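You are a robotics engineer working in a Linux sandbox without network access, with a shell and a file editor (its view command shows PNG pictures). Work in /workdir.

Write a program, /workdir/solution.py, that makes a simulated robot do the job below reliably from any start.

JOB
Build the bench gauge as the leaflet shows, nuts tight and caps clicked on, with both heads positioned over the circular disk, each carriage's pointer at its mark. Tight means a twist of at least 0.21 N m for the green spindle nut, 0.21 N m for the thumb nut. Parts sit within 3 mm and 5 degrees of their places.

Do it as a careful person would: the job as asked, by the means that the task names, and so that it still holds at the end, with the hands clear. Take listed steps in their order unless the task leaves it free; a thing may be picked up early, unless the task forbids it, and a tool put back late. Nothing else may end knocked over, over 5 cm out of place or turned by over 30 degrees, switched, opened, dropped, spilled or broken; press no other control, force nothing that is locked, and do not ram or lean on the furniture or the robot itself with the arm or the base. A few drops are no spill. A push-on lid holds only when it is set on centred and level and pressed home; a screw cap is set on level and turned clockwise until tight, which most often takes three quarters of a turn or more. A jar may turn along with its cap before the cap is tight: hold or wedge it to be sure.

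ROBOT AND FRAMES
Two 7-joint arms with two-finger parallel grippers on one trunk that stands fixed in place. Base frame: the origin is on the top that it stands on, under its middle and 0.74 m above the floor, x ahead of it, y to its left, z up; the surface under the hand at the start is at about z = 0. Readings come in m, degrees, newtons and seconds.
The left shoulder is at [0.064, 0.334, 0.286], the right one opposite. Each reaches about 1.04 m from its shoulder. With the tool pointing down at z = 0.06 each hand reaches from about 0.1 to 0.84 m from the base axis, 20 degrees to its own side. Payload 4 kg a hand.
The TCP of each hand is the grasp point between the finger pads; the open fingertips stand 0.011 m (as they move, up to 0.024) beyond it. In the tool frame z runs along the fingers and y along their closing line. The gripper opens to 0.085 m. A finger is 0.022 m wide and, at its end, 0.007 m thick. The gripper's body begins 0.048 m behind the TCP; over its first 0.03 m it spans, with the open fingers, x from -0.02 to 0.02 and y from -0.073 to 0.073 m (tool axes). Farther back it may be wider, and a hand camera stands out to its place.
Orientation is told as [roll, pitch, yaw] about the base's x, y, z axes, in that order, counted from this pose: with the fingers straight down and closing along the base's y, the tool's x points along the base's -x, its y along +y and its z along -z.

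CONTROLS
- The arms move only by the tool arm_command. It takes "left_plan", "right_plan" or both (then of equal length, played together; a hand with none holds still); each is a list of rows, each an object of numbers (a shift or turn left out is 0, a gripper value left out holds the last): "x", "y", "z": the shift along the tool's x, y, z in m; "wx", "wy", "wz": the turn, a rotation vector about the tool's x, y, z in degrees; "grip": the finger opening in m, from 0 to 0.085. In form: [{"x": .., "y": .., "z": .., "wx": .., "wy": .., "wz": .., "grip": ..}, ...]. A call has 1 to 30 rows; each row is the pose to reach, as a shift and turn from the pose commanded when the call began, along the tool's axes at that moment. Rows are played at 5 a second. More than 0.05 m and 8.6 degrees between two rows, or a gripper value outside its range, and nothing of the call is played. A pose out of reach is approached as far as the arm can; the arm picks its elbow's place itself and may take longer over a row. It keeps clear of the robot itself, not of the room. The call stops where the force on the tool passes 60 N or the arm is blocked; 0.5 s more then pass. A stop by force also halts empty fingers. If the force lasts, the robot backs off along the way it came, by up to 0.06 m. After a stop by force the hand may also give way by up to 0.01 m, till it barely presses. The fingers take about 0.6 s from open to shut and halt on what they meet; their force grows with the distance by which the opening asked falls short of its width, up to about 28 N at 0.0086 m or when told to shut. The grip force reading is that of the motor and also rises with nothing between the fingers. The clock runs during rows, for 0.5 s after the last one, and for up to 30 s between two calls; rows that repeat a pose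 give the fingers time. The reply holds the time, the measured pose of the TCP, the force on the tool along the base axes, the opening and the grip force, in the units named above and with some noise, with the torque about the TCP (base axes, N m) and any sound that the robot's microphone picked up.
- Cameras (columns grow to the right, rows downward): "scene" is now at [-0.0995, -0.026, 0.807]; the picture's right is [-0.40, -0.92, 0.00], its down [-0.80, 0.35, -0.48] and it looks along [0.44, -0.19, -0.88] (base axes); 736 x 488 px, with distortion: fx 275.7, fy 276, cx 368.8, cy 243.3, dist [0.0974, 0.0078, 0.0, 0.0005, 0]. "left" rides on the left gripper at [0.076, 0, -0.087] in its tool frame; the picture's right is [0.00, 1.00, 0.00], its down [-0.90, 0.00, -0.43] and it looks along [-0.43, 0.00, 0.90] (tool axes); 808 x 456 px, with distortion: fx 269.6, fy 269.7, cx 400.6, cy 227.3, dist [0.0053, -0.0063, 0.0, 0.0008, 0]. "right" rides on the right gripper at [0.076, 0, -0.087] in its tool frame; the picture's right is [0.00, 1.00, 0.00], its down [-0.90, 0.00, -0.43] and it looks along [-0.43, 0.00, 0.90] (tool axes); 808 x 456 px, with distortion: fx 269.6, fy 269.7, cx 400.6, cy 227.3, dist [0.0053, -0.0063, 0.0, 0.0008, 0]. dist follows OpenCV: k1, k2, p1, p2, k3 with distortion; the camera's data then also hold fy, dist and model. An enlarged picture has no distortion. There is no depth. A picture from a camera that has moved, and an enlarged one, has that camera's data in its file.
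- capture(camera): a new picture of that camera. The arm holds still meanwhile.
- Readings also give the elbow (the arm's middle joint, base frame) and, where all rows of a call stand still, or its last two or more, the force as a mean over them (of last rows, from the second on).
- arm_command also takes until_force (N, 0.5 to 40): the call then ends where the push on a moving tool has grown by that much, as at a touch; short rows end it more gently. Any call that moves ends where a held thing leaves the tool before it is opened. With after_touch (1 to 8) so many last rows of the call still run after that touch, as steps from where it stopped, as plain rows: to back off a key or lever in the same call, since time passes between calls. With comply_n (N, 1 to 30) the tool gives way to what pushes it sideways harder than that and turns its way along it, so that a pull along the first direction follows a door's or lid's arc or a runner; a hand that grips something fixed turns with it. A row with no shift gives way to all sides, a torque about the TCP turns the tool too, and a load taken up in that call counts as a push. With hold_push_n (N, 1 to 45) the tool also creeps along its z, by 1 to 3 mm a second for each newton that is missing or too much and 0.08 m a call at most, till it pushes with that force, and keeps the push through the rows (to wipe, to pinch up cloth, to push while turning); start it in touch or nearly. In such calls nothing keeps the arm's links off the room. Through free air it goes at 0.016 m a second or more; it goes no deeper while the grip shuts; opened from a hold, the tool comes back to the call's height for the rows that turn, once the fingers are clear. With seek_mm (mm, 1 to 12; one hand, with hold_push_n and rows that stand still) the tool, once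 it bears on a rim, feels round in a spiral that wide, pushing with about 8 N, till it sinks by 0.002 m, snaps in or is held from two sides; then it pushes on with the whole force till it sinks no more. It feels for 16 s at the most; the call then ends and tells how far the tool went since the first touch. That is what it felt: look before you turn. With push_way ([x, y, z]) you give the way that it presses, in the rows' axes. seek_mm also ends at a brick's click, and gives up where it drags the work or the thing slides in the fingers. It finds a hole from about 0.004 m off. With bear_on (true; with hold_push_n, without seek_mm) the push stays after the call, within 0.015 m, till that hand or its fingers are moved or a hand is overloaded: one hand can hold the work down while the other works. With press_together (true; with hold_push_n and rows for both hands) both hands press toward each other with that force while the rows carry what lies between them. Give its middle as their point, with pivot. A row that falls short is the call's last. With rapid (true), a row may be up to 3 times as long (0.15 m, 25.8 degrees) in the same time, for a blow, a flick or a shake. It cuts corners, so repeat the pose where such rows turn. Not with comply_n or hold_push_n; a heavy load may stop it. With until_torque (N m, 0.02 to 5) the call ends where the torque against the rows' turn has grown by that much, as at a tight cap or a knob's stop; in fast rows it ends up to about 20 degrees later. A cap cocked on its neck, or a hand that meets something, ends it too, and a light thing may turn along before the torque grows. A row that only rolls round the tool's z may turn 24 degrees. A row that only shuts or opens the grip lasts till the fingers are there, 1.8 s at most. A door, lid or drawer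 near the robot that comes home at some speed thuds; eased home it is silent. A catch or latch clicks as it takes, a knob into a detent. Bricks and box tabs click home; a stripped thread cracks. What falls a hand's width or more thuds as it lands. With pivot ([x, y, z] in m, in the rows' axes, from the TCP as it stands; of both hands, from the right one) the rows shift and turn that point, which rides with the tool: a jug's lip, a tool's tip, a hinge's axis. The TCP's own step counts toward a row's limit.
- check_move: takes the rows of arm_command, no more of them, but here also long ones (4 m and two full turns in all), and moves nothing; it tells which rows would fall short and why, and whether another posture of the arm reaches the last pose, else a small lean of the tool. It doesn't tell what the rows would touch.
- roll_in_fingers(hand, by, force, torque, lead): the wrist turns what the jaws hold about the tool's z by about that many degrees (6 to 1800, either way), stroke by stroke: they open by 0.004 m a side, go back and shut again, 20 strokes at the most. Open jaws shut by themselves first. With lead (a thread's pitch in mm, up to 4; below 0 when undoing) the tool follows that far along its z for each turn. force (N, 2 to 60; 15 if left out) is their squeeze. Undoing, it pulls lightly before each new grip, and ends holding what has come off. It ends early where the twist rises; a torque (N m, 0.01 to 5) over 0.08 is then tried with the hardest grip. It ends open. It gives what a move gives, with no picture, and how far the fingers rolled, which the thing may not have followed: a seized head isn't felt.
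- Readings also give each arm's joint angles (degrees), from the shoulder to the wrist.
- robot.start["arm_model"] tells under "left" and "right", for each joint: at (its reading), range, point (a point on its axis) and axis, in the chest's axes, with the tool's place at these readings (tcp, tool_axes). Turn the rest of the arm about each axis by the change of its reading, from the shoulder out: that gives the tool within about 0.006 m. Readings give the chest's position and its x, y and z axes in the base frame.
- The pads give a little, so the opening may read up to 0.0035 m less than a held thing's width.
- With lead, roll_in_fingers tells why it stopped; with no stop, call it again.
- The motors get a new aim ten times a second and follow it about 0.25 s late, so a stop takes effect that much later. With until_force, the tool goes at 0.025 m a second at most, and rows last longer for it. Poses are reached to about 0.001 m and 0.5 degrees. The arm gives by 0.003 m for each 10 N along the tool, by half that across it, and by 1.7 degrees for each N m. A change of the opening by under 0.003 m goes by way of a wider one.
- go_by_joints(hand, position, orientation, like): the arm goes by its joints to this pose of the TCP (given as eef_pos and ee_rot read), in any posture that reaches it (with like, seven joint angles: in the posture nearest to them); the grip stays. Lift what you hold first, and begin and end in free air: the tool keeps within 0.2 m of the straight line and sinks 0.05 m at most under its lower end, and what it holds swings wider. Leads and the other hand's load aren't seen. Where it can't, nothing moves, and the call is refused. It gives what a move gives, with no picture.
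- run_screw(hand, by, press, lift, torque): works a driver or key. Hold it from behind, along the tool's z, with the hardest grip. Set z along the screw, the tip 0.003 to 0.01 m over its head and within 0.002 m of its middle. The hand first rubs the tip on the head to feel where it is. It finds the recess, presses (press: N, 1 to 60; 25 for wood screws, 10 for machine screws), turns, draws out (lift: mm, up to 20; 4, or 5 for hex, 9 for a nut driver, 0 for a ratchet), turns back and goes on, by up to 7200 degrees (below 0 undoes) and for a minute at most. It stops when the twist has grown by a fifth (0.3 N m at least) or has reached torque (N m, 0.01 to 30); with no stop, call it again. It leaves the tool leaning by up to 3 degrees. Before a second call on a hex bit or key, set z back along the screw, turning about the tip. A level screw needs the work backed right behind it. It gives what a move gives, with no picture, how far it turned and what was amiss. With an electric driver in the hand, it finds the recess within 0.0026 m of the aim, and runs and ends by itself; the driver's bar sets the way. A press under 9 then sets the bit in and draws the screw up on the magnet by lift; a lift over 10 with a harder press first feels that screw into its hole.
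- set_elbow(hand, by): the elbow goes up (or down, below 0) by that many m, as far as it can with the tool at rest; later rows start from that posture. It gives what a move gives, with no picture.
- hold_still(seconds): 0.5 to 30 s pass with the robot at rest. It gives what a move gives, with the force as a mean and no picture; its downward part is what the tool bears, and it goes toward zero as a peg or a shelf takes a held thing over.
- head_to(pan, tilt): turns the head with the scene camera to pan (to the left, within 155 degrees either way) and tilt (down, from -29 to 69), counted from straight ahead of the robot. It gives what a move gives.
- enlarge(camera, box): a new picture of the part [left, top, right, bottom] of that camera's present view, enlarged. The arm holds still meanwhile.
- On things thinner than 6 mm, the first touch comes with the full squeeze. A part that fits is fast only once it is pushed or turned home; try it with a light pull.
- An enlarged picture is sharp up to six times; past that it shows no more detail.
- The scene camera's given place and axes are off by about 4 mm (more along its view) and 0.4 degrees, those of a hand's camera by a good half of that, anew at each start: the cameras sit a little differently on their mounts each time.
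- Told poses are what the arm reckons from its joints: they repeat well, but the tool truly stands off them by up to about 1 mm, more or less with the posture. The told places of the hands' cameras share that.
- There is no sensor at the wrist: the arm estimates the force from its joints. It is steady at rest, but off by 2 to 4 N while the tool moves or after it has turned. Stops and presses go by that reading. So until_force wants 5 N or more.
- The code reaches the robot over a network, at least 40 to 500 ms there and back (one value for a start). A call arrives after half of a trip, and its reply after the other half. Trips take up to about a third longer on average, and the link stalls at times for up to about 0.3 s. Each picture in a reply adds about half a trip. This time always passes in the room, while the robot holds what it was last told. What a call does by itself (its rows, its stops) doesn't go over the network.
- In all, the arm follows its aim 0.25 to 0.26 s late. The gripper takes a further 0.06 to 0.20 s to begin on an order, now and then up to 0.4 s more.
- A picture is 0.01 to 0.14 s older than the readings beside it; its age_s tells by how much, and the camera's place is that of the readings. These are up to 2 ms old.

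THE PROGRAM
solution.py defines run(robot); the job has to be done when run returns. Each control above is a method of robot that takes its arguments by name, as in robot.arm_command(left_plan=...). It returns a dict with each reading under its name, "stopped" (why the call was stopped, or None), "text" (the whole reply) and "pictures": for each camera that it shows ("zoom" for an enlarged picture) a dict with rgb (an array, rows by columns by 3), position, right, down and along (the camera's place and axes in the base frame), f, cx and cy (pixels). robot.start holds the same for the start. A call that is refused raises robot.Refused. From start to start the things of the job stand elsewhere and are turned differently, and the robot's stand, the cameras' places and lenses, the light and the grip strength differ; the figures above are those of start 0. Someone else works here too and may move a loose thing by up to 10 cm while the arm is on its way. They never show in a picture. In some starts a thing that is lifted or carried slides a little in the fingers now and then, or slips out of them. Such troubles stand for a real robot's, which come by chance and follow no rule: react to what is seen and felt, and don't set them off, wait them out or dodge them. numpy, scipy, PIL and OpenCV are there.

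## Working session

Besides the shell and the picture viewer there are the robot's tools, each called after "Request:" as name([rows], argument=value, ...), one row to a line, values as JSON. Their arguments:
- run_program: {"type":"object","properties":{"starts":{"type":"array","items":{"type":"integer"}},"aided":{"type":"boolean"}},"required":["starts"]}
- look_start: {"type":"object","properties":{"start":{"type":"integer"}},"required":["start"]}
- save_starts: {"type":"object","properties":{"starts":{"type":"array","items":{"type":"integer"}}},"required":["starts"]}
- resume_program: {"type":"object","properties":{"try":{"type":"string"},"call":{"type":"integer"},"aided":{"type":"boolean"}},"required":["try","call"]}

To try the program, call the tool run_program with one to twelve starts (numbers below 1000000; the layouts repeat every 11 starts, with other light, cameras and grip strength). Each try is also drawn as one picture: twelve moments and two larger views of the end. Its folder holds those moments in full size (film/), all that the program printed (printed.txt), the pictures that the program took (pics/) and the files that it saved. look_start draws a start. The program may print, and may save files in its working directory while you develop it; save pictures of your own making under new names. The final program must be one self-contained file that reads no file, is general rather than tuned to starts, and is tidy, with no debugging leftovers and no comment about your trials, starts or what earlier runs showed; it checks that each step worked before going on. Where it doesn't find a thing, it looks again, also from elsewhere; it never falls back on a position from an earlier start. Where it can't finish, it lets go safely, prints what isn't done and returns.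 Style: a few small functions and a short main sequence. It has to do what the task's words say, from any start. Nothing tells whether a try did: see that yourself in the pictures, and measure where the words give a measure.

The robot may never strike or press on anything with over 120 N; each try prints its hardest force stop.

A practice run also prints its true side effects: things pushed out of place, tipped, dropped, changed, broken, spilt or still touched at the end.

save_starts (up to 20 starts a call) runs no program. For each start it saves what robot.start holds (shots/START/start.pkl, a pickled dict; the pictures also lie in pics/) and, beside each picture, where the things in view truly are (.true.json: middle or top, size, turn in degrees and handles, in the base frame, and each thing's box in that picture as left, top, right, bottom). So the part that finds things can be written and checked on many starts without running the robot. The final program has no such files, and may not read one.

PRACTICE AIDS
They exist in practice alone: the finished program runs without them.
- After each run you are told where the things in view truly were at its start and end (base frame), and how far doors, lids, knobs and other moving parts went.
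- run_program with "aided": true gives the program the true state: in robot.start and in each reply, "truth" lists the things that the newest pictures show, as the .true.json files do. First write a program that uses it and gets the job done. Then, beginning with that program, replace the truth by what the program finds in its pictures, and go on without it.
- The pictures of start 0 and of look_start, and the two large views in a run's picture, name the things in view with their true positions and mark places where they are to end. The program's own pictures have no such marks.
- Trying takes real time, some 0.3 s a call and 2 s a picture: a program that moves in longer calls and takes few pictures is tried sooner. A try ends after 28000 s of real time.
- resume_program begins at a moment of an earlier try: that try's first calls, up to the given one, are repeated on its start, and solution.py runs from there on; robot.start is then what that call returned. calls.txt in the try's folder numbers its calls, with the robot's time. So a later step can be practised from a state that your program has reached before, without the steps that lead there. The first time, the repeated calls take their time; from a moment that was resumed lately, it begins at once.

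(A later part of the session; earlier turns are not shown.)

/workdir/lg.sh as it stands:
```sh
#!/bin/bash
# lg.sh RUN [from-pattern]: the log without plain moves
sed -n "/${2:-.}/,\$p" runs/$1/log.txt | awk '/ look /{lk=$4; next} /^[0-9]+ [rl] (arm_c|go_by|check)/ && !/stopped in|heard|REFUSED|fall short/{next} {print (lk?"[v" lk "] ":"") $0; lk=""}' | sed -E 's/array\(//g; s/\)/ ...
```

Request:
run_program(starts=[0,1,2,3,4,5,6,7,8,9,10])

```text
start 0: the program ran to its end; ended at 1353 s after 751 calls; force stops 0; side effects: none; picture: runs/022_start0/film.png
truly, at the start (base frame, m): brass spacer ring middle [0.482, -0.213, 0.005], turned 149.0 degrees; small turntable middle [0.433, -0.516, 0.014], turned -126.0 degrees; disk rest middle [0.25, -0.442, 0.009], turned 99.0 degrees; disk rest middle [0.502, -0.308, 0.009], turned -5.0 degrees; disk rest middle [0.276, -0.391, 0.009], turned 25.0 degrees; small circular disk middle [0.389, 0.133, 0.01], turned 87.0 degrees; clamp collar middle [0.482, -0.028, 0.005], turned -81.0 degrees; small arm head middle [0.228, 0.144, 0.055], turned -18.0 degrees; head bracket middle [0.253, -0.649, 0.006], turned 51.0 degrees; small sensor head middle [0.212, 0.248, 0.049], turned 138.0 degrees; green spindle nut middle [0.463, -0.134, 0.008], turned -65.0 degrees; thumb nut middle [0.286, 0.134, 0.008], turned 56.0 degrees; lamp cap middle [0.454, -0.286, 0.011], turned -76.0 degrees; thumb nut middle [0.453, 0.233, 0.008], turned -12.0 degrees; filter cap middle [0.446, -0.082, 0.011], turned -32.0 degrees; red carriage middle [0.248, -0.305, 0.148], slid to 0.0 (shut 0.0, open 0.105)
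truly, at the end (base frame, m): brass spacer ring middle [0.324, -0.17, 0.045], turned 160.0 degrees; small turntable middle [0.325, -0.17, 0.064], turned -30.0 degrees; disk rest middle [0.35, -0.127, 0.069], turned 175.0 degrees; disk rest middle [0.277, -0.17, 0.069], turned -12.0 degrees; disk rest middle [0.35, -0.212, 0.069], turned 26.0 degrees; small circular disk middle [0.325, -0.17, 0.088], turned 57.0 degrees; clamp collar middle [0.326, -0.17, 0.103], turned -81.0 degrees; head bracket middle [0.283, -0.211, 0.16], turned 90.0 degrees; small arm head middle [0.325, -0.211, 0.159], turned -3.0 degrees; head bracket middle [0.283, -0.128, 0.16], turned 90.0 degrees; small sensor head middle [0.325, -0.128, 0.153], turned 79.0 degrees; green spindle nut middle [0.325, -0.17, 0.115], turned -151.0 degrees; thumb nut middle [0.249, -0.211, 0.173], turned 19.0 degrees; lamp cap middle [0.325, -0.211, 0.217], turned -46.0 degrees; thumb nut middle [0.249, -0.127, 0.173], turned -29.0 degrees; filter cap middle [0.325, -0.128, 0.205], turned -31.0 degrees
truly, parts that move: red carriage slides from 0 (shut) to 105 (open) mm: 0 at the start, 0 to 94.2 on the way, 94.1 at the end; blue carriage slides from 0 (shut) to 105 (open) mm: 0 at the start, 0 to 93.2 on the way, 92.5 at the end
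the fingers did not get the head bracket
The gauge is built.

start 1: the program ran to its end; ended at 1722 s after 896 calls; force stops 0; side effects: none; picture: runs/022_start1/film.png
truly, at the start (base frame, m): brass spacer ring middle [0.252, -0.538, 0.005], turned 79.0 degrees; small turntable middle [0.367, -0.652, 0.014], turned -7.0 degrees; disk rest middle [0.33, -0.547, 0.009], turned 55.0 degrees; disk rest middle [0.441, -0.52, 0.009], turned 148.0 degrees; disk rest middle [0.202, -0.684, 0.009], turned -38.0 degrees; small circular disk middle [0.389, 0.11, 0.01], turned 23.0 degrees; clamp collar middle [0.307, -0.459, 0.005], turned 112.0 degrees; head bracket middle [0.416, -0.462, 0.006], turned -78.0 degrees; small arm head middle [0.124, 0.09, 0.055], turned -159.0 degrees; small sensor head middle [0.247, 0.256, 0.019], turned 54.0 degrees; green spindle nut middle [0.461, -0.192, 0.008], turned -40.0 degrees; thumb nut middle [0.258, 0.039, 0.008], turned 44.0 degrees; lamp cap middle [0.472, -0.388, 0.011], turned -108.0 degrees; thumb nut middle [0.327, 0.239, 0.008], turned 67.0 degrees; filter cap middle [0.483, -0.074, 0.011], turned -83.0 degrees; blue carriage middle [0.248, -0.085, 0.148], slid to 0.0 (shut 0.0, open 0.105)
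truly, at the end (base frame, m): brass spacer ring middle [0.325, -0.219, 0.045], turned 150.0 degrees; small turntable middle [0.325, -0.22, 0.064], turned 92.0 degrees; disk rest middle [0.351, -0.261, 0.069], turned 57.0 degrees; disk rest middle [0.276, -0.222, 0.069], turned 179.0 degrees; small circular disk middle [0.326, -0.22, 0.088], turned -23.0 degrees; clamp collar middle [0.326, -0.22, 0.103], turned 157.0 degrees; head bracket middle [0.283, -0.177, 0.16], turned 90.0 degrees; small arm head middle [0.324, -0.261, 0.159], turned 141.0 degrees; head bracket middle [0.283, -0.261, 0.16], turned 90.0 degrees; small sensor head middle [0.324, -0.177, 0.153], turned 48.0 degrees; green spindle nut middle [0.325, -0.22, 0.115], turned -71.0 degrees; thumb nut middle [0.249, -0.261, 0.173], turned -94.0 degrees; lamp cap middle [0.324, -0.261, 0.217], turned -78.0 degrees; thumb nut middle [0.249, -0.178, 0.173], turned 19.0 degrees; filter cap middle [0.324, -0.177, 0.205], turned -83.0 degrees; red carriage middle [0.248, -0.261, 0.148], slid to 0.094 (shut 0.0, open 0.105)
truly, parts that move: blue carriage slides from 0 (shut) to 105 (open) mm: 0 at the start, 0 to 93 on the way, 92.6 at the end; red carriage slides from 0 (shut) to 105 (open) mm: 0 at the start, 0 to 94 on the way, 94 at the end
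the fingers did not get the spacer ring
the left arm stopped: stopped in row 16 (left hand): the held thing left the tool; the commanded pose is now the measured one
The gauge is built.

start 2: the program ran to its end; ended at 1658 s after 795 calls; force stops 0; side effects: none; picture: runs/022_start2/film.png
truly, at the start (base frame, m): brass spacer ring middle [0.486, -0.348, 0.005], turned 130.0 degrees; small turntable middle [0.41, -0.57, 0.014], turned 90.0 degrees; disk rest middle [0.31, -0.532, 0.009], turned 146.0 degrees; disk rest middle [0.152, -0.256, 0.009], turned 136.0 degrees; small circular disk middle [0.405, 0.017, 0.01], turned 67.0 degrees; clamp collar middle [0.46, -0.256, 0.005], turned -114.0 degrees; head bracket middle [0.118, -0.606, 0.006], turned 20.0 degrees; small arm head middle [0.103, 0.069, 0.055], turned 170.0 degrees; head bracket middle [0.352, -0.753, 0.006], turned -9.0 degrees; small sensor head middle [0.175, 0.169, 0.049], turned -20.0 degrees; green spindle nut middle [0.483, -0.189, 0.008], turned 63.0 degrees; thumb nut middle [0.281, 0.001, 0.008], turned 14.0 degrees; lamp cap middle [0.461, -0.428, 0.011], turned 62.0 degrees; thumb nut middle [0.371, 0.143, 0.008], turned -101.0 degrees; filter cap middle [0.417, -0.179, 0.011], turned -95.0 degrees; red carriage middle [0.248, -0.405, 0.148], slid to 0.0 (shut 0.0, open 0.105)
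truly, at the end (base frame, m): brass spacer ring middle [0.325, -0.269, 0.045], turned 149.0 degrees; small turntable middle [0.325, -0.27, 0.064], turned 90.0 degrees; disk rest middle [0.277, -0.269, 0.069], turned -170.0 degrees; disk rest middle [0.349, -0.312, 0.069], turned 119.0 degrees; small circular disk middle [0.326, -0.27, 0.088], turned 21.0 degrees; clamp collar middle [0.326, -0.27, 0.103], turned -116.0 degrees; head bracket middle [0.283, -0.312, 0.16], turned 90.0 degrees; small arm head middle [0.325, -0.311, 0.159], turned 80.0 degrees; head bracket middle [0.283, -0.229, 0.16], turned 90.0 degrees; small sensor head middle [0.325, -0.228, 0.153], turned -81.0 degrees; green spindle nut middle [0.325, -0.27, 0.115], turned 12.0 degrees; thumb nut middle [0.249, -0.311, 0.173], turned -59.0 degrees; lamp cap middle [0.325, -0.311, 0.217], turned 77.0 degrees; thumb nut middle [0.249, -0.229, 0.173], turned -168.0 degrees; filter cap middle [0.325, -0.228, 0.205], turned -80.0 degrees; red carriage middle [0.248, -0.311, 0.148], slid to 0.0935 (shut 0.0, open 0.105)
truly, parts that move: red carriage slides from 0 (shut) to 105 (open) mm: 0 at the start, 0 to 94 on the way, 93.5 at the end; blue carriage slides from 0 (shut) to 105 (open) mm: 0 at the start, 0 to 95.5 on the way, 93.7 at the end
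the right arm stopped: the pose is out of its reach
the right arm stopped: the pose is out of its reach
the right arm stopped: the pose is out of its reach
the right arm stopped: the pose is out of its reach
the right arm stopped: the pose is out of its reach
the right arm stopped: the pose is out of its reach
the right arm stopped: the pose is out of its reach
the right arm stopped: the pose is out of its reach
The gauge is built.

start 3: the program ran to its end; ended at 1117 s after 688 calls; force stops 3, the hardest at 67 N; side effects: none; picture: runs/022_start3/film.png
truly, at the start (base frame, m): brass spacer ring middle [0.43, -0.449, 0.005], turned 11.0 degrees; small turntable middle [0.332, -0.614, 0.014], turned 13.0 degrees; disk rest middle [0.161, -0.638, 0.009], turned 100.0 degrees; disk rest middle [0.174, -0.68, 0.009], turned -133.0 degrees; disk rest middle [0.46, -0.156, 0.009], turned 162.0 degrees; small circular disk middle [0.431, 0.069, 0.01], turned -174.0 degrees; clamp collar middle [0.442, -0.536, 0.005], turned 69.0 degrees; head bracket middle [0.138, -0.385, 0.006], turned -180.0 degrees; small arm head middle [0.204, -0.003, 0.055], turned 152.0 degrees; head bracket middle [0.191, -0.533, 0.006], turned -17.0 degrees; small sensor head middle [0.146, 0.121, 0.06], turned 139.0 degrees; green spindle nut middle [0.495, -0.23, 0.008], turned -10.0 degrees; thumb nut middle [0.271, 0.087, 0.008], turned -129.0 degrees; lamp cap middle [0.463, -0.357, 0.011], turned 161.0 degrees; thumb nut middle [0.296, 0.23, 0.008], turned -141.0 degrees; filter cap middle [0.479, -0.057, 0.011], turned -169.0 degrees
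truly, at the end (base frame, m): brass spacer ring middle [0.325, -0.221, 0.045], turned 41.0 degrees; small turntable middle [0.325, -0.22, 0.064], turned 89.0 degrees; disk rest middle [0.351, -0.178, 0.069], turned -141.0 degrees; disk rest middle [0.349, -0.263, 0.069], turned -104.0 degrees; disk rest middle [0.277, -0.219, 0.069], turned -153.0 degrees; small circular disk middle [0.326, -0.22, 0.088], turned 156.0 degrees; clamp collar middle [0.325, -0.22, 0.103], turned 114.0 degrees; head bracket middle [0.256, -0.552, 0.013], turned -131.0 degrees; small arm head middle [0.204, -0.003, 0.055], turned 152.0 degrees; head bracket middle [0.262, -0.518, 0.006], turned -131.0 degrees; small sensor head middle [0.146, 0.121, 0.06], turned 139.0 degrees; green spindle nut middle [0.325, -0.22, 0.115], turned -55.0 degrees; thumb nut middle [0.271, 0.087, 0.008], turned -129.0 degrees; lamp cap middle [0.463, -0.357, 0.011], turned 161.0 degrees; thumb nut middle [0.296, 0.23, 0.008], turned -141.0 degrees; filter cap middle [0.479, -0.057, 0.011], turned -169.0 degrees
each
the right arm stopped: the pose is out of its reach
the right arm stopped: the pose is out of its reach
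the right arm stopped: the pose is out of its reach
the right arm stopped: the pose is out of its reach
the right arm stopped: the pose is out of its reach
the right arm stopped: the pose is out of its reach
the right arm stopped: the pose is out of its reach
no grasp was found for the head bracket
the right arm stopped: the pose is out of its reach
the right arm stopped: the pose is out of its reach
the right arm stopped: the pose is out of its reach
the right arm stopped: the pose is out of its reach
the right arm stopped: the pose is out of its reach
the right arm stopped: the pose is out of its reach
the right arm stopped: the pose is out of its reach
the right arm stopped: the pose is out of its reach
the right arm stopped: the pose is out of its reach
the right arm stopped: the pose is out of its reach
the right arm stopped: the pose is out of its reach
the right arm stopped: the pose is out of its reach
the right arm stopped: the pose is out of its reach
the right arm stopped: the pose is out of its reach
the right arm stopped: the pose is out of its reach
the right arm stopped: the pose is out of its reach
the right arm stopped: the pose is out of its reach
the right arm stopped: the pose is out of its reach
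no grasp was found for the head bracket
the right arm stopped: the pose is out of its reach
the right arm stopped: the pose is out of its reach
the right arm stopped: the pose is out of its reach
the right arm stopped: the pose is out of its reach
the right arm stopped: the pose is out of its reach
the right arm stopped: the pose is out of its reach
the right arm stopped: the pose is out of its reach
the right arm stopped: the pose is out of its reach
the right arm stopped: the pose is out of its reach
the right arm stopped: the pose is out of its reach
the right arm stopped: the pose is out of its reach
the right arm stopped: the pose is out of its reach
the right arm stopped: the pose is out of its reach
the right arm stopped: the pose is out of its reach
the right arm stopped: the pose is out of its reach
the right arm stopped: the pose is out of its reach
the right arm stopped: the pose is out of its reach
the right arm stopped: the pose is out of its reach
no grasp was found for the head bracket
Not done: brackets and all that follows, because the head bracket could not be fitted.
the right arm stopped: the pose is out of its reach

start 4: the program ran to its end; ended at 1370 s after 748 calls; force stops 0; side effects: none; picture: runs/022_start4/film.png
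truly, at the start (base frame, m): brass spacer ring middle [0.475, -0.363, 0.005], turned 89.0 degrees; small turntable middle [0.404, -0.488, 0.014], turned 23.0 degrees; disk rest middle [0.329, -0.601, 0.009], turned -158.0 degrees; disk rest middle [0.242, -0.51, 0.009], turned -74.0 degrees; small circular disk middle [0.421, 0.135, 0.01], turned 151.0 degrees; clamp collar middle [0.417, 0.0, 0.005], turned 1.0 degrees; head bracket middle [0.072, -0.166, 0.006], turned 60.0 degrees; small arm head middle [0.2, 0.004, 0.055], turned 176.0 degrees; head bracket middle [0.423, -0.679, 0.006], turned 119.0 degrees; small sensor head middle [0.124, 0.162, 0.049], turned 14.0 degrees; green spindle nut middle [0.499, -0.179, 0.008], turned 113.0 degrees; thumb nut middle [0.302, 0.008, 0.008], turned -81.0 degrees; lamp cap middle [0.449, -0.242, 0.011], turned 45.0 degrees; thumb nut middle [0.293, 0.122, 0.008], turned 126.0 degrees; filter cap middle [0.46, -0.126, 0.011], turned 46.0 degrees; red carriage middle [0.248, -0.355, 0.148], slid to 0.0 (shut 0.0, open 0.105)
truly, at the end (base frame, m): brass spacer ring middle [0.326, -0.221, 0.045], turned 104.0 degrees; small turntable middle [0.325, -0.22, 0.064], turned 91.0 degrees; disk rest middle [0.277, -0.221, 0.069], turned -111.0 degrees; disk rest middle [0.351, -0.262, 0.069], turned -88.0 degrees; small circular disk middle [0.326, -0.22, 0.088], turned 120.0 degrees; clamp collar middle [0.326, -0.22, 0.103], turned -30.0 degrees; head bracket middle [0.283, -0.262, 0.16], turned 90.0 degrees; small arm head middle [0.326, -0.262, 0.159], turned 101.0 degrees; head bracket middle [0.283, -0.179, 0.16], turned 90.0 degrees; small sensor head middle [0.325, -0.178, 0.153], turned -106.0 degrees; green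 spindle nut middle [0.325, -0.22, 0.115], turned 69.0 degrees; thumb nut middle [0.249, -0.179, 0.173], turned -155.0 degrees; lamp cap middle [0.326, -0.262, 0.217], turned 45.0 degrees; thumb nut middle [0.249, -0.261, 0.173], turned 53.0 degrees; filter cap middle [0.325, -0.178, 0.205], turned 46.0 degrees; red carriage middle [0.248, -0.261, 0.148], slid to 0.0935 (shut 0.0, open 0.105)
truly, parts that move: red carriage slides from 0 (shut) to 105 (open) mm: 0 at the start, 0 to 93.6 on the way, 93.5 at the end; blue carriage slides from 0 (shut) to 105 (open) mm: 0 at the start, 0 to 94 on the way, 93.9 at the end
The gauge is built.

start 5: the program ran to its end; ended at 1614 s after 804 calls; force stops 0; side effects: none; picture: runs/022_start5/film.png
truly, at the start (base frame, m): brass spacer ring middle [0.439, -0.339, 0.005], turned -160.0 degrees; small turntable middle [0.409, -0.494, 0.014], turned -95.0 degrees; disk rest middle [0.166, -0.483, 0.009], turned -113.0 degrees; disk rest middle [0.344, -0.598, 0.009], turned -152.0 degrees; disk rest middle [0.083, -0.247, 0.009], turned -9.0 degrees; small circular disk middle [0.413, 0.12, 0.01], turned 84.0 degrees; clamp collar middle [0.433, -0.024, 0.005], turned 26.0 degrees; head bracket middle [0.114, -0.111, 0.006], turned -105.0 degrees; small arm head middle [0.225, 0.014, 0.055], turned -162.0 degrees; head bracket middle [0.225, -0.636, 0.006], turned 179.0 degrees; small sensor head middle [0.123, 0.112, 0.049], turned 30.0 degrees; green spindle nut middle [0.492, -0.212, 0.008], turned -7.0 degrees; thumb nut middle [0.314, 0.015, 0.008], turned -5.0 degrees; lamp cap middle [0.46, -0.272, 0.011], turned 155.0 degrees; thumb nut middle [0.3, 0.153, 0.008], turned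 50.0 degrees; filter cap middle [0.482, -0.151, 0.011], turned 93.0 degrees
truly, at the end (base frame, m): brass spacer ring middle [0.326, -0.221, 0.045], turned -151.0 degrees; small turntable middle [0.325, -0.22, 0.064], turned -30.0 degrees; disk rest middle [0.35, -0.262, 0.069], turned -114.0 degrees; small circular disk middle [0.325, -0.22, 0.088], turned 54.0 degrees; clamp collar middle [0.325, -0.22, 0.103], turned -4.0 degrees; head bracket middle [0.283, -0.262, 0.16], turned -90.0 degrees; small arm head middle [0.325, -0.263, 0.159], turned 124.0 degrees; head bracket middle [0.283, -0.178, 0.16], turned 90.0 degrees; small sensor head middle [0.325, -0.178, 0.153], turned 30.0 degrees; green spindle nut middle [0.325, -0.22, 0.115], turned -55.0 degrees; thumb nut middle [0.249, -0.178, 0.173], turned -49.0 degrees; lamp cap middle [0.325, -0.262, 0.218], turned 130.0 degrees; thumb nut middle [0.249, -0.262, 0.173], turned -16.0 degrees; filter cap middle [0.325, -0.178, 0.205], turned 93.0 degrees; red carriage middle [0.248, -0.262, 0.148], slid to 0.0925 (shut 0.0, open 0.105); gauge leaflet middle [-0.017, -0.684, 0.133], turned 90.0 degrees
truly, parts that move: red carriage slides from 0 (shut) to 105 (open) mm: 92.5 at the start, 92.5 to 92.5 on the way, 92.5 at the end
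the head bracket is not where it was
The gauge is built.

start 6: the program ran to its end; ended at 1983 s after 1005 calls; force stops 0; side effects: none; picture: runs/022_start6/film.png
truly, at the start (base frame, m): brass spacer ring middle [0.481, -0.347, 0.005], turned 4.0 degrees; small turntable middle [0.37, -0.581, 0.014], turned 51.0 degrees; disk rest middle [0.274, -0.707, 0.009], turned 174.0 degrees; disk rest middle [0.096, -0.241, 0.009], turned -19.0 degrees; small circular disk middle [0.442, 0.019, 0.01], turned 86.0 degrees; clamp collar middle [0.498, -0.458, 0.005], turned -98.0 degrees; head bracket middle [0.23, -0.518, 0.006], turned -178.0 degrees; small arm head middle [0.223, 0.079, 0.067], turned 177.0 degrees; head bracket middle [0.098, -0.142, 0.006], turned -27.0 degrees; small sensor head middle [0.188, 0.219, 0.049], turned -126.0 degrees; green spindle nut middle [0.467, -0.161, 0.008], turned 137.0 degrees; thumb nut middle [0.265, 0.021, 0.008], turned -104.0 degrees; lamp cap middle [0.48, -0.239, 0.011], turned -27.0 degrees; thumb nut middle [0.329, 0.183, 0.008], turned 111.0 degrees; filter cap middle [0.465, -0.09, 0.011], turned 97.0 degrees; red carriage middle [0.248, -0.355, 0.148], slid to 0.0 (shut 0.0, open 0.105)
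truly, at the end (base frame, m): brass spacer ring middle [0.324, -0.22, 0.045], turned 20.0 degrees; small turntable middle [0.325, -0.22, 0.064], turned 90.0 degrees; disk rest middle [0.131, -0.365, 0.009], turned -131.0 degrees; disk rest middle [0.277, -0.22, 0.069], turned -126.0 degrees; disk rest middle [0.096, -0.241, 0.009], turned -19.0 degrees; small circular disk middle [0.442, 0.019, 0.01], turned 86.0 degrees; clamp collar middle [0.498, -0.458, 0.005], turned -98.0 degrees; head bracket middle [0.23, -0.518, 0.006], turned -178.0 degrees; small arm head middle [0.223, 0.079, 0.067], turned 177.0 degrees; head bracket middle [0.098, -0.142, 0.006], turned -27.0 degrees; small sensor head middle [0.188, 0.219, 0.049], turned -126.0 degrees; green spindle nut middle [0.467, -0.161, 0.008], turned 137.0 degrees; thumb nut middle [0.265, 0.021, 0.008], turned -104.0 degrees; lamp cap middle [0.48, -0.239, 0.011], turned -27.0 degrees; thumb nut middle [0.329, 0.183, 0.008], turned 111.0 degrees; filter cap middle [0.465, -0.09, 0.011], turned 97.0 degrees
truly, parts that move: red carriage slides from 0 (shut) to 105 (open) mm: 0 at the start, 0 to 0 on the way, 0 at the end; blue carriage slides from 0 (shut) to 105 (open) mm: 0 at the start, 0 to 0 on the way, 0 at the end
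no grasp was found for the disk rest
no grasp was found for the disk rest
no grasp was found for the disk rest
no grasp was found for the disk rest
no grasp was found for the disk rest
no grasp was found for the disk rest
no grasp was found for the disk rest
no grasp was found for the disk rest
Not done: disk rests and all that follows, because the disk rest could not be fitted.

start 7: the program ran to its end; ended at 1550 s after 772 calls; force stops 0; side effects: none; picture: runs/022_start7/film.png
truly, at the start (base frame, m): brass spacer ring middle [0.476, -0.328, 0.005], turned 91.0 degrees; small turntable middle [0.395, -0.594, 0.014], turned 42.0 degrees; disk rest middle [0.302, -0.478, 0.009], turned -96.0 degrees; disk rest middle [0.149, -0.649, 0.009], turned 18.0 degrees; disk rest middle [0.263, -0.476, 0.009], turned 13.0 degrees; small circular disk middle [0.382, 0.075, 0.01], turned -55.0 degrees; clamp collar middle [0.439, -0.473, 0.005], turned -10.0 degrees; head bracket middle [0.004, -0.22, 0.006], turned -85.0 degrees; small arm head middle [0.113, 0.133, 0.055], turned 67.0 degrees; head bracket middle [0.186, -0.564, 0.006], turned -86.0 degrees; small sensor head middle [0.104, 0.191, 0.049], turned -7.0 degrees; green spindle nut middle [0.467, -0.149, 0.008], turned -46.0 degrees; thumb nut middle [0.25, 0.024, 0.008], turned -139.0 degrees; lamp cap middle [0.447, -0.414, 0.011], turned 64.0 degrees; thumb nut middle [0.234, 0.19, 0.008], turned -159.0 degrees; filter cap middle [0.435, -0.089, 0.011], turned 150.0 degrees
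truly, at the end (base frame, m): brass spacer ring middle [0.326, -0.221, 0.045], turned 90.0 degrees; small turntable middle [0.325, -0.221, 0.064], turned 90.0 degrees; disk rest middle [0.349, -0.264, 0.069], turned -4.0 degrees; small circular disk middle [0.326, -0.22, 0.088], turned -86.0 degrees; clamp collar middle [0.326, -0.22, 0.103], turned 20.0 degrees; head bracket middle [0.283, -0.261, 0.16], turned 90.0 degrees; small arm head middle [0.324, -0.261, 0.159], turned -8.0 degrees; head bracket middle [0.283, -0.178, 0.16], turned 90.0 degrees; small sensor head middle [0.325, -0.179, 0.153], turned -37.0 degrees; green spindle nut middle [0.325, -0.22, 0.115], turned -100.0 degrees; thumb nut middle [0.249, -0.178, 0.173], turned 100.0 degrees; lamp cap middle [0.324, -0.261, 0.217], turned 92.0 degrees; thumb nut middle [0.249, -0.261, 0.173], turned 137.0 degrees; filter cap middle [0.325, -0.179, 0.205], turned 151.0 degrees; red carriage middle [0.248, -0.261, 0.148], slid to 0.0937 (shut 0.0, open 0.105); gauge leaflet middle [-0.017, -0.65, 0.133], turned 90.0 degrees
truly, parts that move: red carriage slides from 0 (shut) to 105 (open) mm: 93.7 at the start, 93.7 to 93.7 on the way, 93.7 at the end
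the fingers did not get the spacer ring
the disk rest does not sit right
the left arm stopped: stopped in row 4 (left hand): the arm was blocked (forearm on something outside); the commanded pose is now the measured one
The gauge is built.

start 8: the program ran to its end; ended at 1568 s after 823 calls; force stops 0; side effects: none; picture: runs/022_start8/film.png
truly, at the start (base frame, m): brass spacer ring middle [0.246, -0.486, 0.005], turned 6.0 degrees; small turntable middle [0.392, -0.506, 0.014], turned 96.0 degrees; disk rest middle [0.222, -0.693, 0.009], turned -95.0 degrees; disk rest middle [0.37, -0.68, 0.009], turned 68.0 degrees; small circular disk middle [0.365, 0.069, 0.01], turned 107.0 degrees; clamp collar middle [0.453, -0.151, 0.005], turned 135.0 degrees; head bracket middle [0.203, -0.591, 0.006], turned 74.0 degrees; small arm head middle [0.114, 0.017, 0.055], turned -100.0 degrees; head bracket middle [0.131, -0.166, 0.006], turned -6.0 degrees; small sensor head middle [0.112, 0.157, 0.049], turned -112.0 degrees; green spindle nut middle [0.45, -0.25, 0.008], turned -162.0 degrees; thumb nut middle [0.152, -0.042, 0.008], turned -175.0 degrees; lamp cap middle [0.439, -0.304, 0.011], turned -137.0 degrees; thumb nut middle [0.253, 0.129, 0.008], turned 125.0 degrees; filter cap middle [0.457, -0.078, 0.011], turned -155.0 degrees; red carriage middle [0.248, -0.355, 0.148], slid to 0.0 (shut 0.0, open 0.105)
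truly, at the end (base frame, m): small turntable middle [0.325, -0.22, 0.064], turned 90.0 degrees; disk rest middle [0.349, -0.262, 0.069], turned -80.0 degrees; small circular disk middle [0.325, -0.22, 0.088], turned 76.0 degrees; clamp collar middle [0.325, -0.22, 0.103], turned 119.0 degrees; head bracket middle [0.283, -0.179, 0.16], turned 90.0 degrees; small arm head middle [0.324, -0.261, 0.159], turned -160.0 degrees; head bracket middle [0.283, -0.262, 0.16], turned 90.0 degrees; small sensor head middle [0.325, -0.179, 0.153], turned -142.0 degrees; green spindle nut middle [0.325, -0.22, 0.115], turned 149.0 degrees; thumb nut middle [0.249, -0.262, 0.173], turned -149.0 degrees; lamp cap middle [0.324, -0.261, 0.217], turned -121.0 degrees; thumb nut middle [0.249, -0.179, 0.173], turned 118.0 degrees; filter cap middle [0.325, -0.179, 0.205], turned -156.0 degrees; red carriage middle [0.248, -0.262, 0.148], slid to 0.0925 (shut 0.0, open 0.105)
truly, parts that move: red carriage slides from 0 (shut) to 105 (open) mm: 0 at the start, 0 to 94.5 on the way, 92.5 at the end; blue carriage slides from 0 (shut) to 105 (open) mm: 0 at the start, 0 to 94.2 on the way, 94.1 at the end
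The gauge is built.

start 9: the program ran to its end; ended at 1623 s after 764 calls; force stops 0; side effects: none; picture: runs/022_start9/film.png
truly, at the start (base frame, m): brass spacer ring middle [0.472, -0.313, 0.005], turned 79.0 degrees; small turntable middle [0.41, -0.613, 0.014], turned 51.0 degrees; disk rest middle [0.145, -0.262, 0.009], turned -124.0 degrees; small circular disk middle [0.429, 0.064, 0.01], turned -105.0 degrees; clamp collar middle [0.49, -0.248, 0.005], turned 77.0 degrees; head bracket middle [0.281, -0.51, 0.006], turned -173.0 degrees; small arm head middle [0.144, 0.062, 0.066], turned 142.0 degrees; small sensor head middle [0.22, 0.187, 0.049], turned 176.0 degrees; green spindle nut middle [0.44, -0.076, 0.008], turned 71.0 degrees; thumb nut middle [0.321, 0.051, 0.008], turned -79.0 degrees; lamp cap middle [0.372, -0.482, 0.011], turned -32.0 degrees; thumb nut middle [0.269, 0.068, 0.008], turned -82.0 degrees; filter cap middle [0.492, -0.181, 0.011], turned 148.0 degrees; blue carriage middle [0.248, -0.085, 0.148], slid to 0.0 (shut 0.0, open 0.105); red carriage middle [0.248, -0.355, 0.148], slid to 0.0 (shut 0.0, open 0.105)
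truly, at the end (base frame, m): brass spacer ring middle [0.326, -0.221, 0.045], turned 79.0 degrees; small turntable middle [0.325, -0.22, 0.064], turned 92.0 degrees; disk rest middle [0.351, -0.261, 0.069], turned -123.0 degrees; small circular disk middle [0.326, -0.22, 0.088], turned -135.0 degrees; clamp collar middle [0.325, -0.22, 0.103], turned 77.0 degrees; head bracket middle [0.283, -0.178, 0.16], turned 90.0 degrees; small arm head middle [0.325, -0.261, 0.159], turned 69.0 degrees; head bracket middle [0.283, -0.262, 0.16], turned 90.0 degrees; small sensor head middle [0.325, -0.177, 0.153], turned 116.0 degrees; green spindle nut middle [0.325, -0.22, 0.115], turned 8.0 degrees; thumb nut middle [0.249, -0.177, 0.173], turned -122.0 degrees; lamp cap middle [0.325, -0.261, 0.217], turned 13.0 degrees; thumb nut middle [0.249, -0.261, 0.173], turned -127.0 degrees; filter cap middle [0.325, -0.177, 0.205], turned 162.0 degrees; gauge leaflet middle [0.009, -0.628, 0.133], turned 84.0 degrees; red carriage middle [0.248, -0.261, 0.148], slid to 0.0935 (shut 0.0, open 0.105)
truly, parts that move: blue carriage slides from 0 (shut) to 105 (open) mm: 0 at the start, 0 to 92.9 on the way, 92.4 at the end; red carriage slides from 0 (shut) to 105 (open) mm: 0 at the start, 0 to 95.3 on the way, 93.5 at the end
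the fingers did not get the disk rest
The gauge is built.

start 10: the program ran to its end; ended at 1494 s after 769 calls; force stops 0; side effects: none; picture: runs/022_start10/film.png
truly, at the start (base frame, m): brass spacer ring middle [0.458, -0.305, 0.005], turned 90.0 degrees; small turntable middle [0.425, -0.564, 0.014], turned -151.0 degrees; disk rest middle [0.24, -0.553, 0.009], turned -49.0 degrees; disk rest middle [0.503, -0.42, 0.009], turned 94.0 degrees; disk rest middle [0.246, -0.501, 0.009], turned 149.0 degrees; small circular disk middle [0.407, 0.097, 0.01], turned -48.0 degrees; clamp collar middle [0.478, -0.23, 0.005], turned 67.0 degrees; head bracket middle [0.284, -0.665, 0.006], turned -24.0 degrees; small arm head middle [0.13, 0.125, 0.055], turned 9.0 degrees; small sensor head middle [0.201, 0.239, 0.049], turned -49.0 degrees; green spindle nut middle [0.461, -0.11, 0.008], turned -148.0 degrees; thumb nut middle [0.146, -0.127, 0.008], turned 68.0 degrees; lamp cap middle [0.349, -0.447, 0.011], turned -63.0 degrees; thumb nut middle [0.275, 0.172, 0.008], turned 91.0 degrees; filter cap middle [0.473, -0.054, 0.011], turned 101.0 degrees; blue carriage middle [0.248, -0.085, 0.148], slid to 0.0 (shut 0.0, open 0.105)
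truly, at the end (base frame, m): brass spacer ring middle [0.324, -0.22, 0.045], turned 107.0 degrees; small turntable middle [0.325, -0.22, 0.064], turned -149.0 degrees; disk rest middle [0.276, -0.221, 0.069], turned 110.0 degrees; disk rest middle [0.35, -0.262, 0.069], turned 148.0 degrees; small circular disk middle [0.325, -0.219, 0.088], turned -79.0 degrees; clamp collar middle [0.325, -0.22, 0.103], turned 66.0 degrees; head bracket middle [0.283, -0.178, 0.16], turned 90.0 degrees; small arm head middle [0.325, -0.262, 0.159], turned 9.0 degrees; head bracket middle [0.283, -0.261, 0.16], turned 89.0 degrees; small sensor head middle [0.324, -0.178, 0.153], turned -109.0 degrees; green spindle nut middle [0.325, -0.22, 0.115], turned 154.0 degrees; thumb nut middle [0.249, -0.261, 0.173], turned 107.0 degrees; lamp cap middle [0.325, -0.262, 0.217], turned 12.0 degrees; thumb nut middle [0.249, -0.178, 0.173], turned 26.0 degrees; filter cap middle [0.324, -0.178, 0.205], turned 102.0 degrees; red carriage middle [0.248, -0.261, 0.148], slid to 0.0936 (shut 0.0, open 0.105)
truly, parts that move: blue carriage slides from 0 (shut) to 105 (open) mm: 0 at the start, 0 to 93.7 on the way, 93.2 at the end; red carriage slides from 0 (shut) to 105 (open) mm: 0 at the start, 0 to 94.7 on the way, 93.6 at the end
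The gauge is built.
```

```bash
cd /workdir
cp -r dev old/dev_022; grep -c "heard: snap" runs/022_start*/log.txt | tr '\n' ' '; echo; grep -h "leant\|heard: [^s]" runs/022_start*/log.txt | cut -c1-260 | head -20; echo; ./lg.sh 022_start3 "===== brackets" 250 | head -50
```

```text
runs/022_start0/log.txt:4 runs/022_start1/log.txt:4 runs/022_start10/log.txt:3 runs/022_start2/log.txt:3 runs/022_start3/log.txt:0 runs/022_start4/log.txt:4 runs/022_start5/log.txt:3 runs/022_start6/log.txt:0 runs/022_start7/log.txt:4 runs/022_start8/log.txt:4 runs/022_start9/log.txt:4 
738 l arm_c  t 1455.8 [322.7  53.7 265.8] [-0.2, -0.2, 165.3] F [1.9, 1.0, 1.4] w 0.0 j3 -14.9 j7 -35.6 ex 0.142 tz -0.05 ['heard: thud', 'stopped in row 16 (left hand): the held thing left the tool']
787 r arm_c  t 1588.4 [ 324.9 -262.6  237.8] [-0.1, -0.1, -164.8] F [-0.3, -1.8, -0.7] w 0.0299 j3 -4.2 j7 1.4 ex 0.064 tz 0.03 ['heard: pop']
635 l arm_c  t 1331.5 [ 60.1 167.4 220.5] [-1.1, 13.7, -151.8] F [-0.5, 0.1, -0.6] w 0.0852 j3 -64.6 j7 -95.6 ex -0.1341 tz 0.1 ['the left forearm leant on something, up to 78 N', 'stopped in row 4 (left hand): the arm was blocked (forearm on something outside

===== brackets 750.0 1337
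[v58] base blue carriage [ 248.7 -178.4 0. ] yaw -0.0 tilt 0.0 s 0.71 [ 0.6471 0.0006 -0. ]
[v59] take head bracket [ 191.2 -533.9 0. ] yaw -106.9 tilt 0.0 s 0.65 was head bracket [ 190.7 -533.1 0. ] yaw -106.8 tilt 0.0 s 0.70 right lean 0 0.049999999999999996
416 r arm_c t 774.6 [ 244.2 -390.8 210.5] [0.5, 0.4, 122.4] F [0.0, 1.5, -1.4] w 0.0 j3 -21.5 j7 -34.2 ex 0.0079 tz -0.26 ['stopped in row 17 (right hand: the held thing left the tool']
## the right arm stopped: stopped in row 17 (right hand: the held thing left the tool
[v60] base blue carriage [ 248.6 -178.3 0. ] yaw 0.0 tilt 0.0 s 0.72 [-0.1306 0.1376 0. ]
[v61] take head bracket [ 138.5 -384.1 0. ] yaw 90.1 tilt 0.0 s 0.61 was head bracket [ 138.2 -383.8 0. ] yaw 90.0 tilt 0.0 s 0.78 right lean 45 0.049999999999999996
[v62] inhand head bracket [(0.53, [ 0.2, -0. , 0. ], 0.0, (0.8, [12.9, 0. , 12.1], 16.5]
448 r arm_c t 822.8 [ 335.3 -616. 31.2] [0.3, -56.6, 134.8] F [0.2, -2.2, 5.0] w 0.0436 j3 -0.3 j7 0.4 ex 0.339 tz -0.22 ['stopped in row 3 (right hand: the force on the tool passed its limit at 67 N (the readings are from after the stop']
## the right arm stopped: the pose is out of its reach
450 r arm_c t 826.6 [ 354.7 -634.6 22.1] [0.0, -52.9, 135.1] F [1.1, -2.7, 4.6] w 0.0436 j3 -4.7 j7 -1.6 ex 0.3341 tz -0.04 ['stopped in row 3 (right hand: the force on the tool passed its limit at 64 N (the readings are from after the stop']
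## the right arm stopped: the pose is out of its reach
452 r arm_c t 829.9 [ 370.7 -650.5 22.3] [0.1, -53.6, 134.9] F [1.1, -1.9, 3.2] w 0.0436 j3 -4.7 j7 -1.2 ex 0.3399 tz -0.21 ['right hand out of reach, approached as far as the arm can: row 2 (row 2: joint 6 at its end (1 is at the shoulder; short by 
## the right arm stopped: the pose is out of its reach
454 r arm_c t 833.5 [ 371. -652.2 22.2] [0.0, -53.7, 134.9] F [0.6, -0.7, 2.6] w 0.0436 j3 -4.3 j7 -0.9 ex 0.341 tz -0.07 ['right hand out of reach, approached as far as the arm can: row 2 (row 2: joint 6 at its end (1 is at the shoulder; short by 0.
## the right arm stopped: the pose is out of its reach
## the right arm stopped: the pose is out of its reach
458 r arm_c t 839.6 [ 372.2 -653.2 22.2] [0.0, -53.4, 135.0] F [0.1, -2.1, 3.0] w 0.0439 j3 0.4 j7 0.9 ex 0.347 tz -0.12 ['right hand out of reach, approached as far as the arm can: row 1 (row 1: joint 6 at its end (1 is at the shoulder; short by 0.0
## the right arm stopped: the pose is out of its reach
## the right arm stopped: the pose is out of its reach
## the right arm stopped: the pose is out of its reach
464 r arm_c t 848.6 [ 372.9 -654.2 22.1] [0.0, -53.7, 134.9] F [0.3, -1.4, 3.8] w 0.0436 j3 -2.1 j7 -0.1 ex 0.3441 tz -0.09 ['right hand out of reach, approached as far as the arm can: row 1 (row 1: joint 6 at its end (1 is at the shoulder; short by 
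## the right arm stopped: the pose is out of its reach
## the right arm stopped: the pose is out of its reach
## the right arm stopped: the pose is out of its reach
## the right arm stopped: the pose is out of its reach
## no grasp was found for the head bracket
## the right arm stopped: the pose is out of its reach
## the right arm stopped: the pose is out of its reach
## the right arm stopped: the pose is out of its reach
## the right arm stopped: the pose is out of its reach
## the right arm stopped: the pose is out of its reach
## the right arm stopped: the pose is out of its reach
## the right arm stopped: the pose is out of its reach
## the right arm stopped: the pose is out of its reach
## the right arm stopped: the pose is out of its reach
## the right arm stopped: the pose is out of its reach
## the right arm stopped: the pose is out of its reach
## the right arm stopped: the pose is out of its reach
## the right arm stopped: the pose is out of its reach
## the right arm stopped: the pose is out of its reach
## the right arm stopped: the pose is out of its reach
## the right arm stopped: the pose is out of its reach
## the right arm stopped: the pose is out of its reach
## the right arm stopped: the pose is out of its reach
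## no grasp was found for the head bracket
## the right arm stopped: the pose is out of its reach
## the right arm stopped: the pose is out of its reach
## the right arm stopped: the pose is out of its reach
## the right arm stopped: the pose is out of its reach
```

```bash
cd /workdir; ls; wc -l dev/*.py; cat mk.sh; cat lg.sh; ls runs | tail -15
```

```text
C0.pkl
__pycache__
dev
ed.py
geo.py
hf.py
lg.sh
lst.py
mk.sh
mont.py
off.py
old
pics
plan_test.py
prof.py
runs
shots
solution.py
start0
t.py
t1.py
t2.py
t3.py
t4.py
t5.py
t6.py
t7.py
tri.py
view
vv.py
  182 dev/a_head.py
  151 dev/b_view.py
  139 dev/c_parts.py
  219 dev/d_arm.py
   37 dev/dbg.py
  114 dev/e_ways.py
  111 dev/f_find.py
  232 dev/g_cell.py
  330 dev/h_hand.py
  261 dev/i_job.py
   15 dev/t_cal.py
   33 dev/t_nut.py
   31 dev/t_probe.py
    8 dev/t_survey.py
 1863 total
#!/bin/bash
# mk.sh [extra files]: build solution.py
cd /workdir; cat dev/[a-k]_*.py "$@" > solution.py; python -m pyflakes solution.py 2>/dev/null | head; python -m py_compile solution.py && wc -l solution.py
#!/bin/bash
# lg.sh RUN [from-pattern]: the log without plain moves
sed -n "/${2:-.}/,\$p" runs/$1/log.txt | awk '/ look /{lk=$4; next} /^[0-9]+ [rl] (arm_c|go_by|check)/ && !/stopped in|heard|REFUSED|fall short/{next} {print (lk?"[v" lk "] ":"") $0; lk=""}' | sed -E 's/array\(//g; s/\)//g; s/  +/ /g; s/; the commanded pose is now the measured one//g; s/ \[.stopped: stopped in[^,]*//' | cut -c1-${3:-200}
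020_start0
020_start1
021_start0
021_start1
022_start0
022_start1
022_start10
022_start2
022_start3
022_start4
022_start5
022_start6
022_start7
022_start8
022_start9
```

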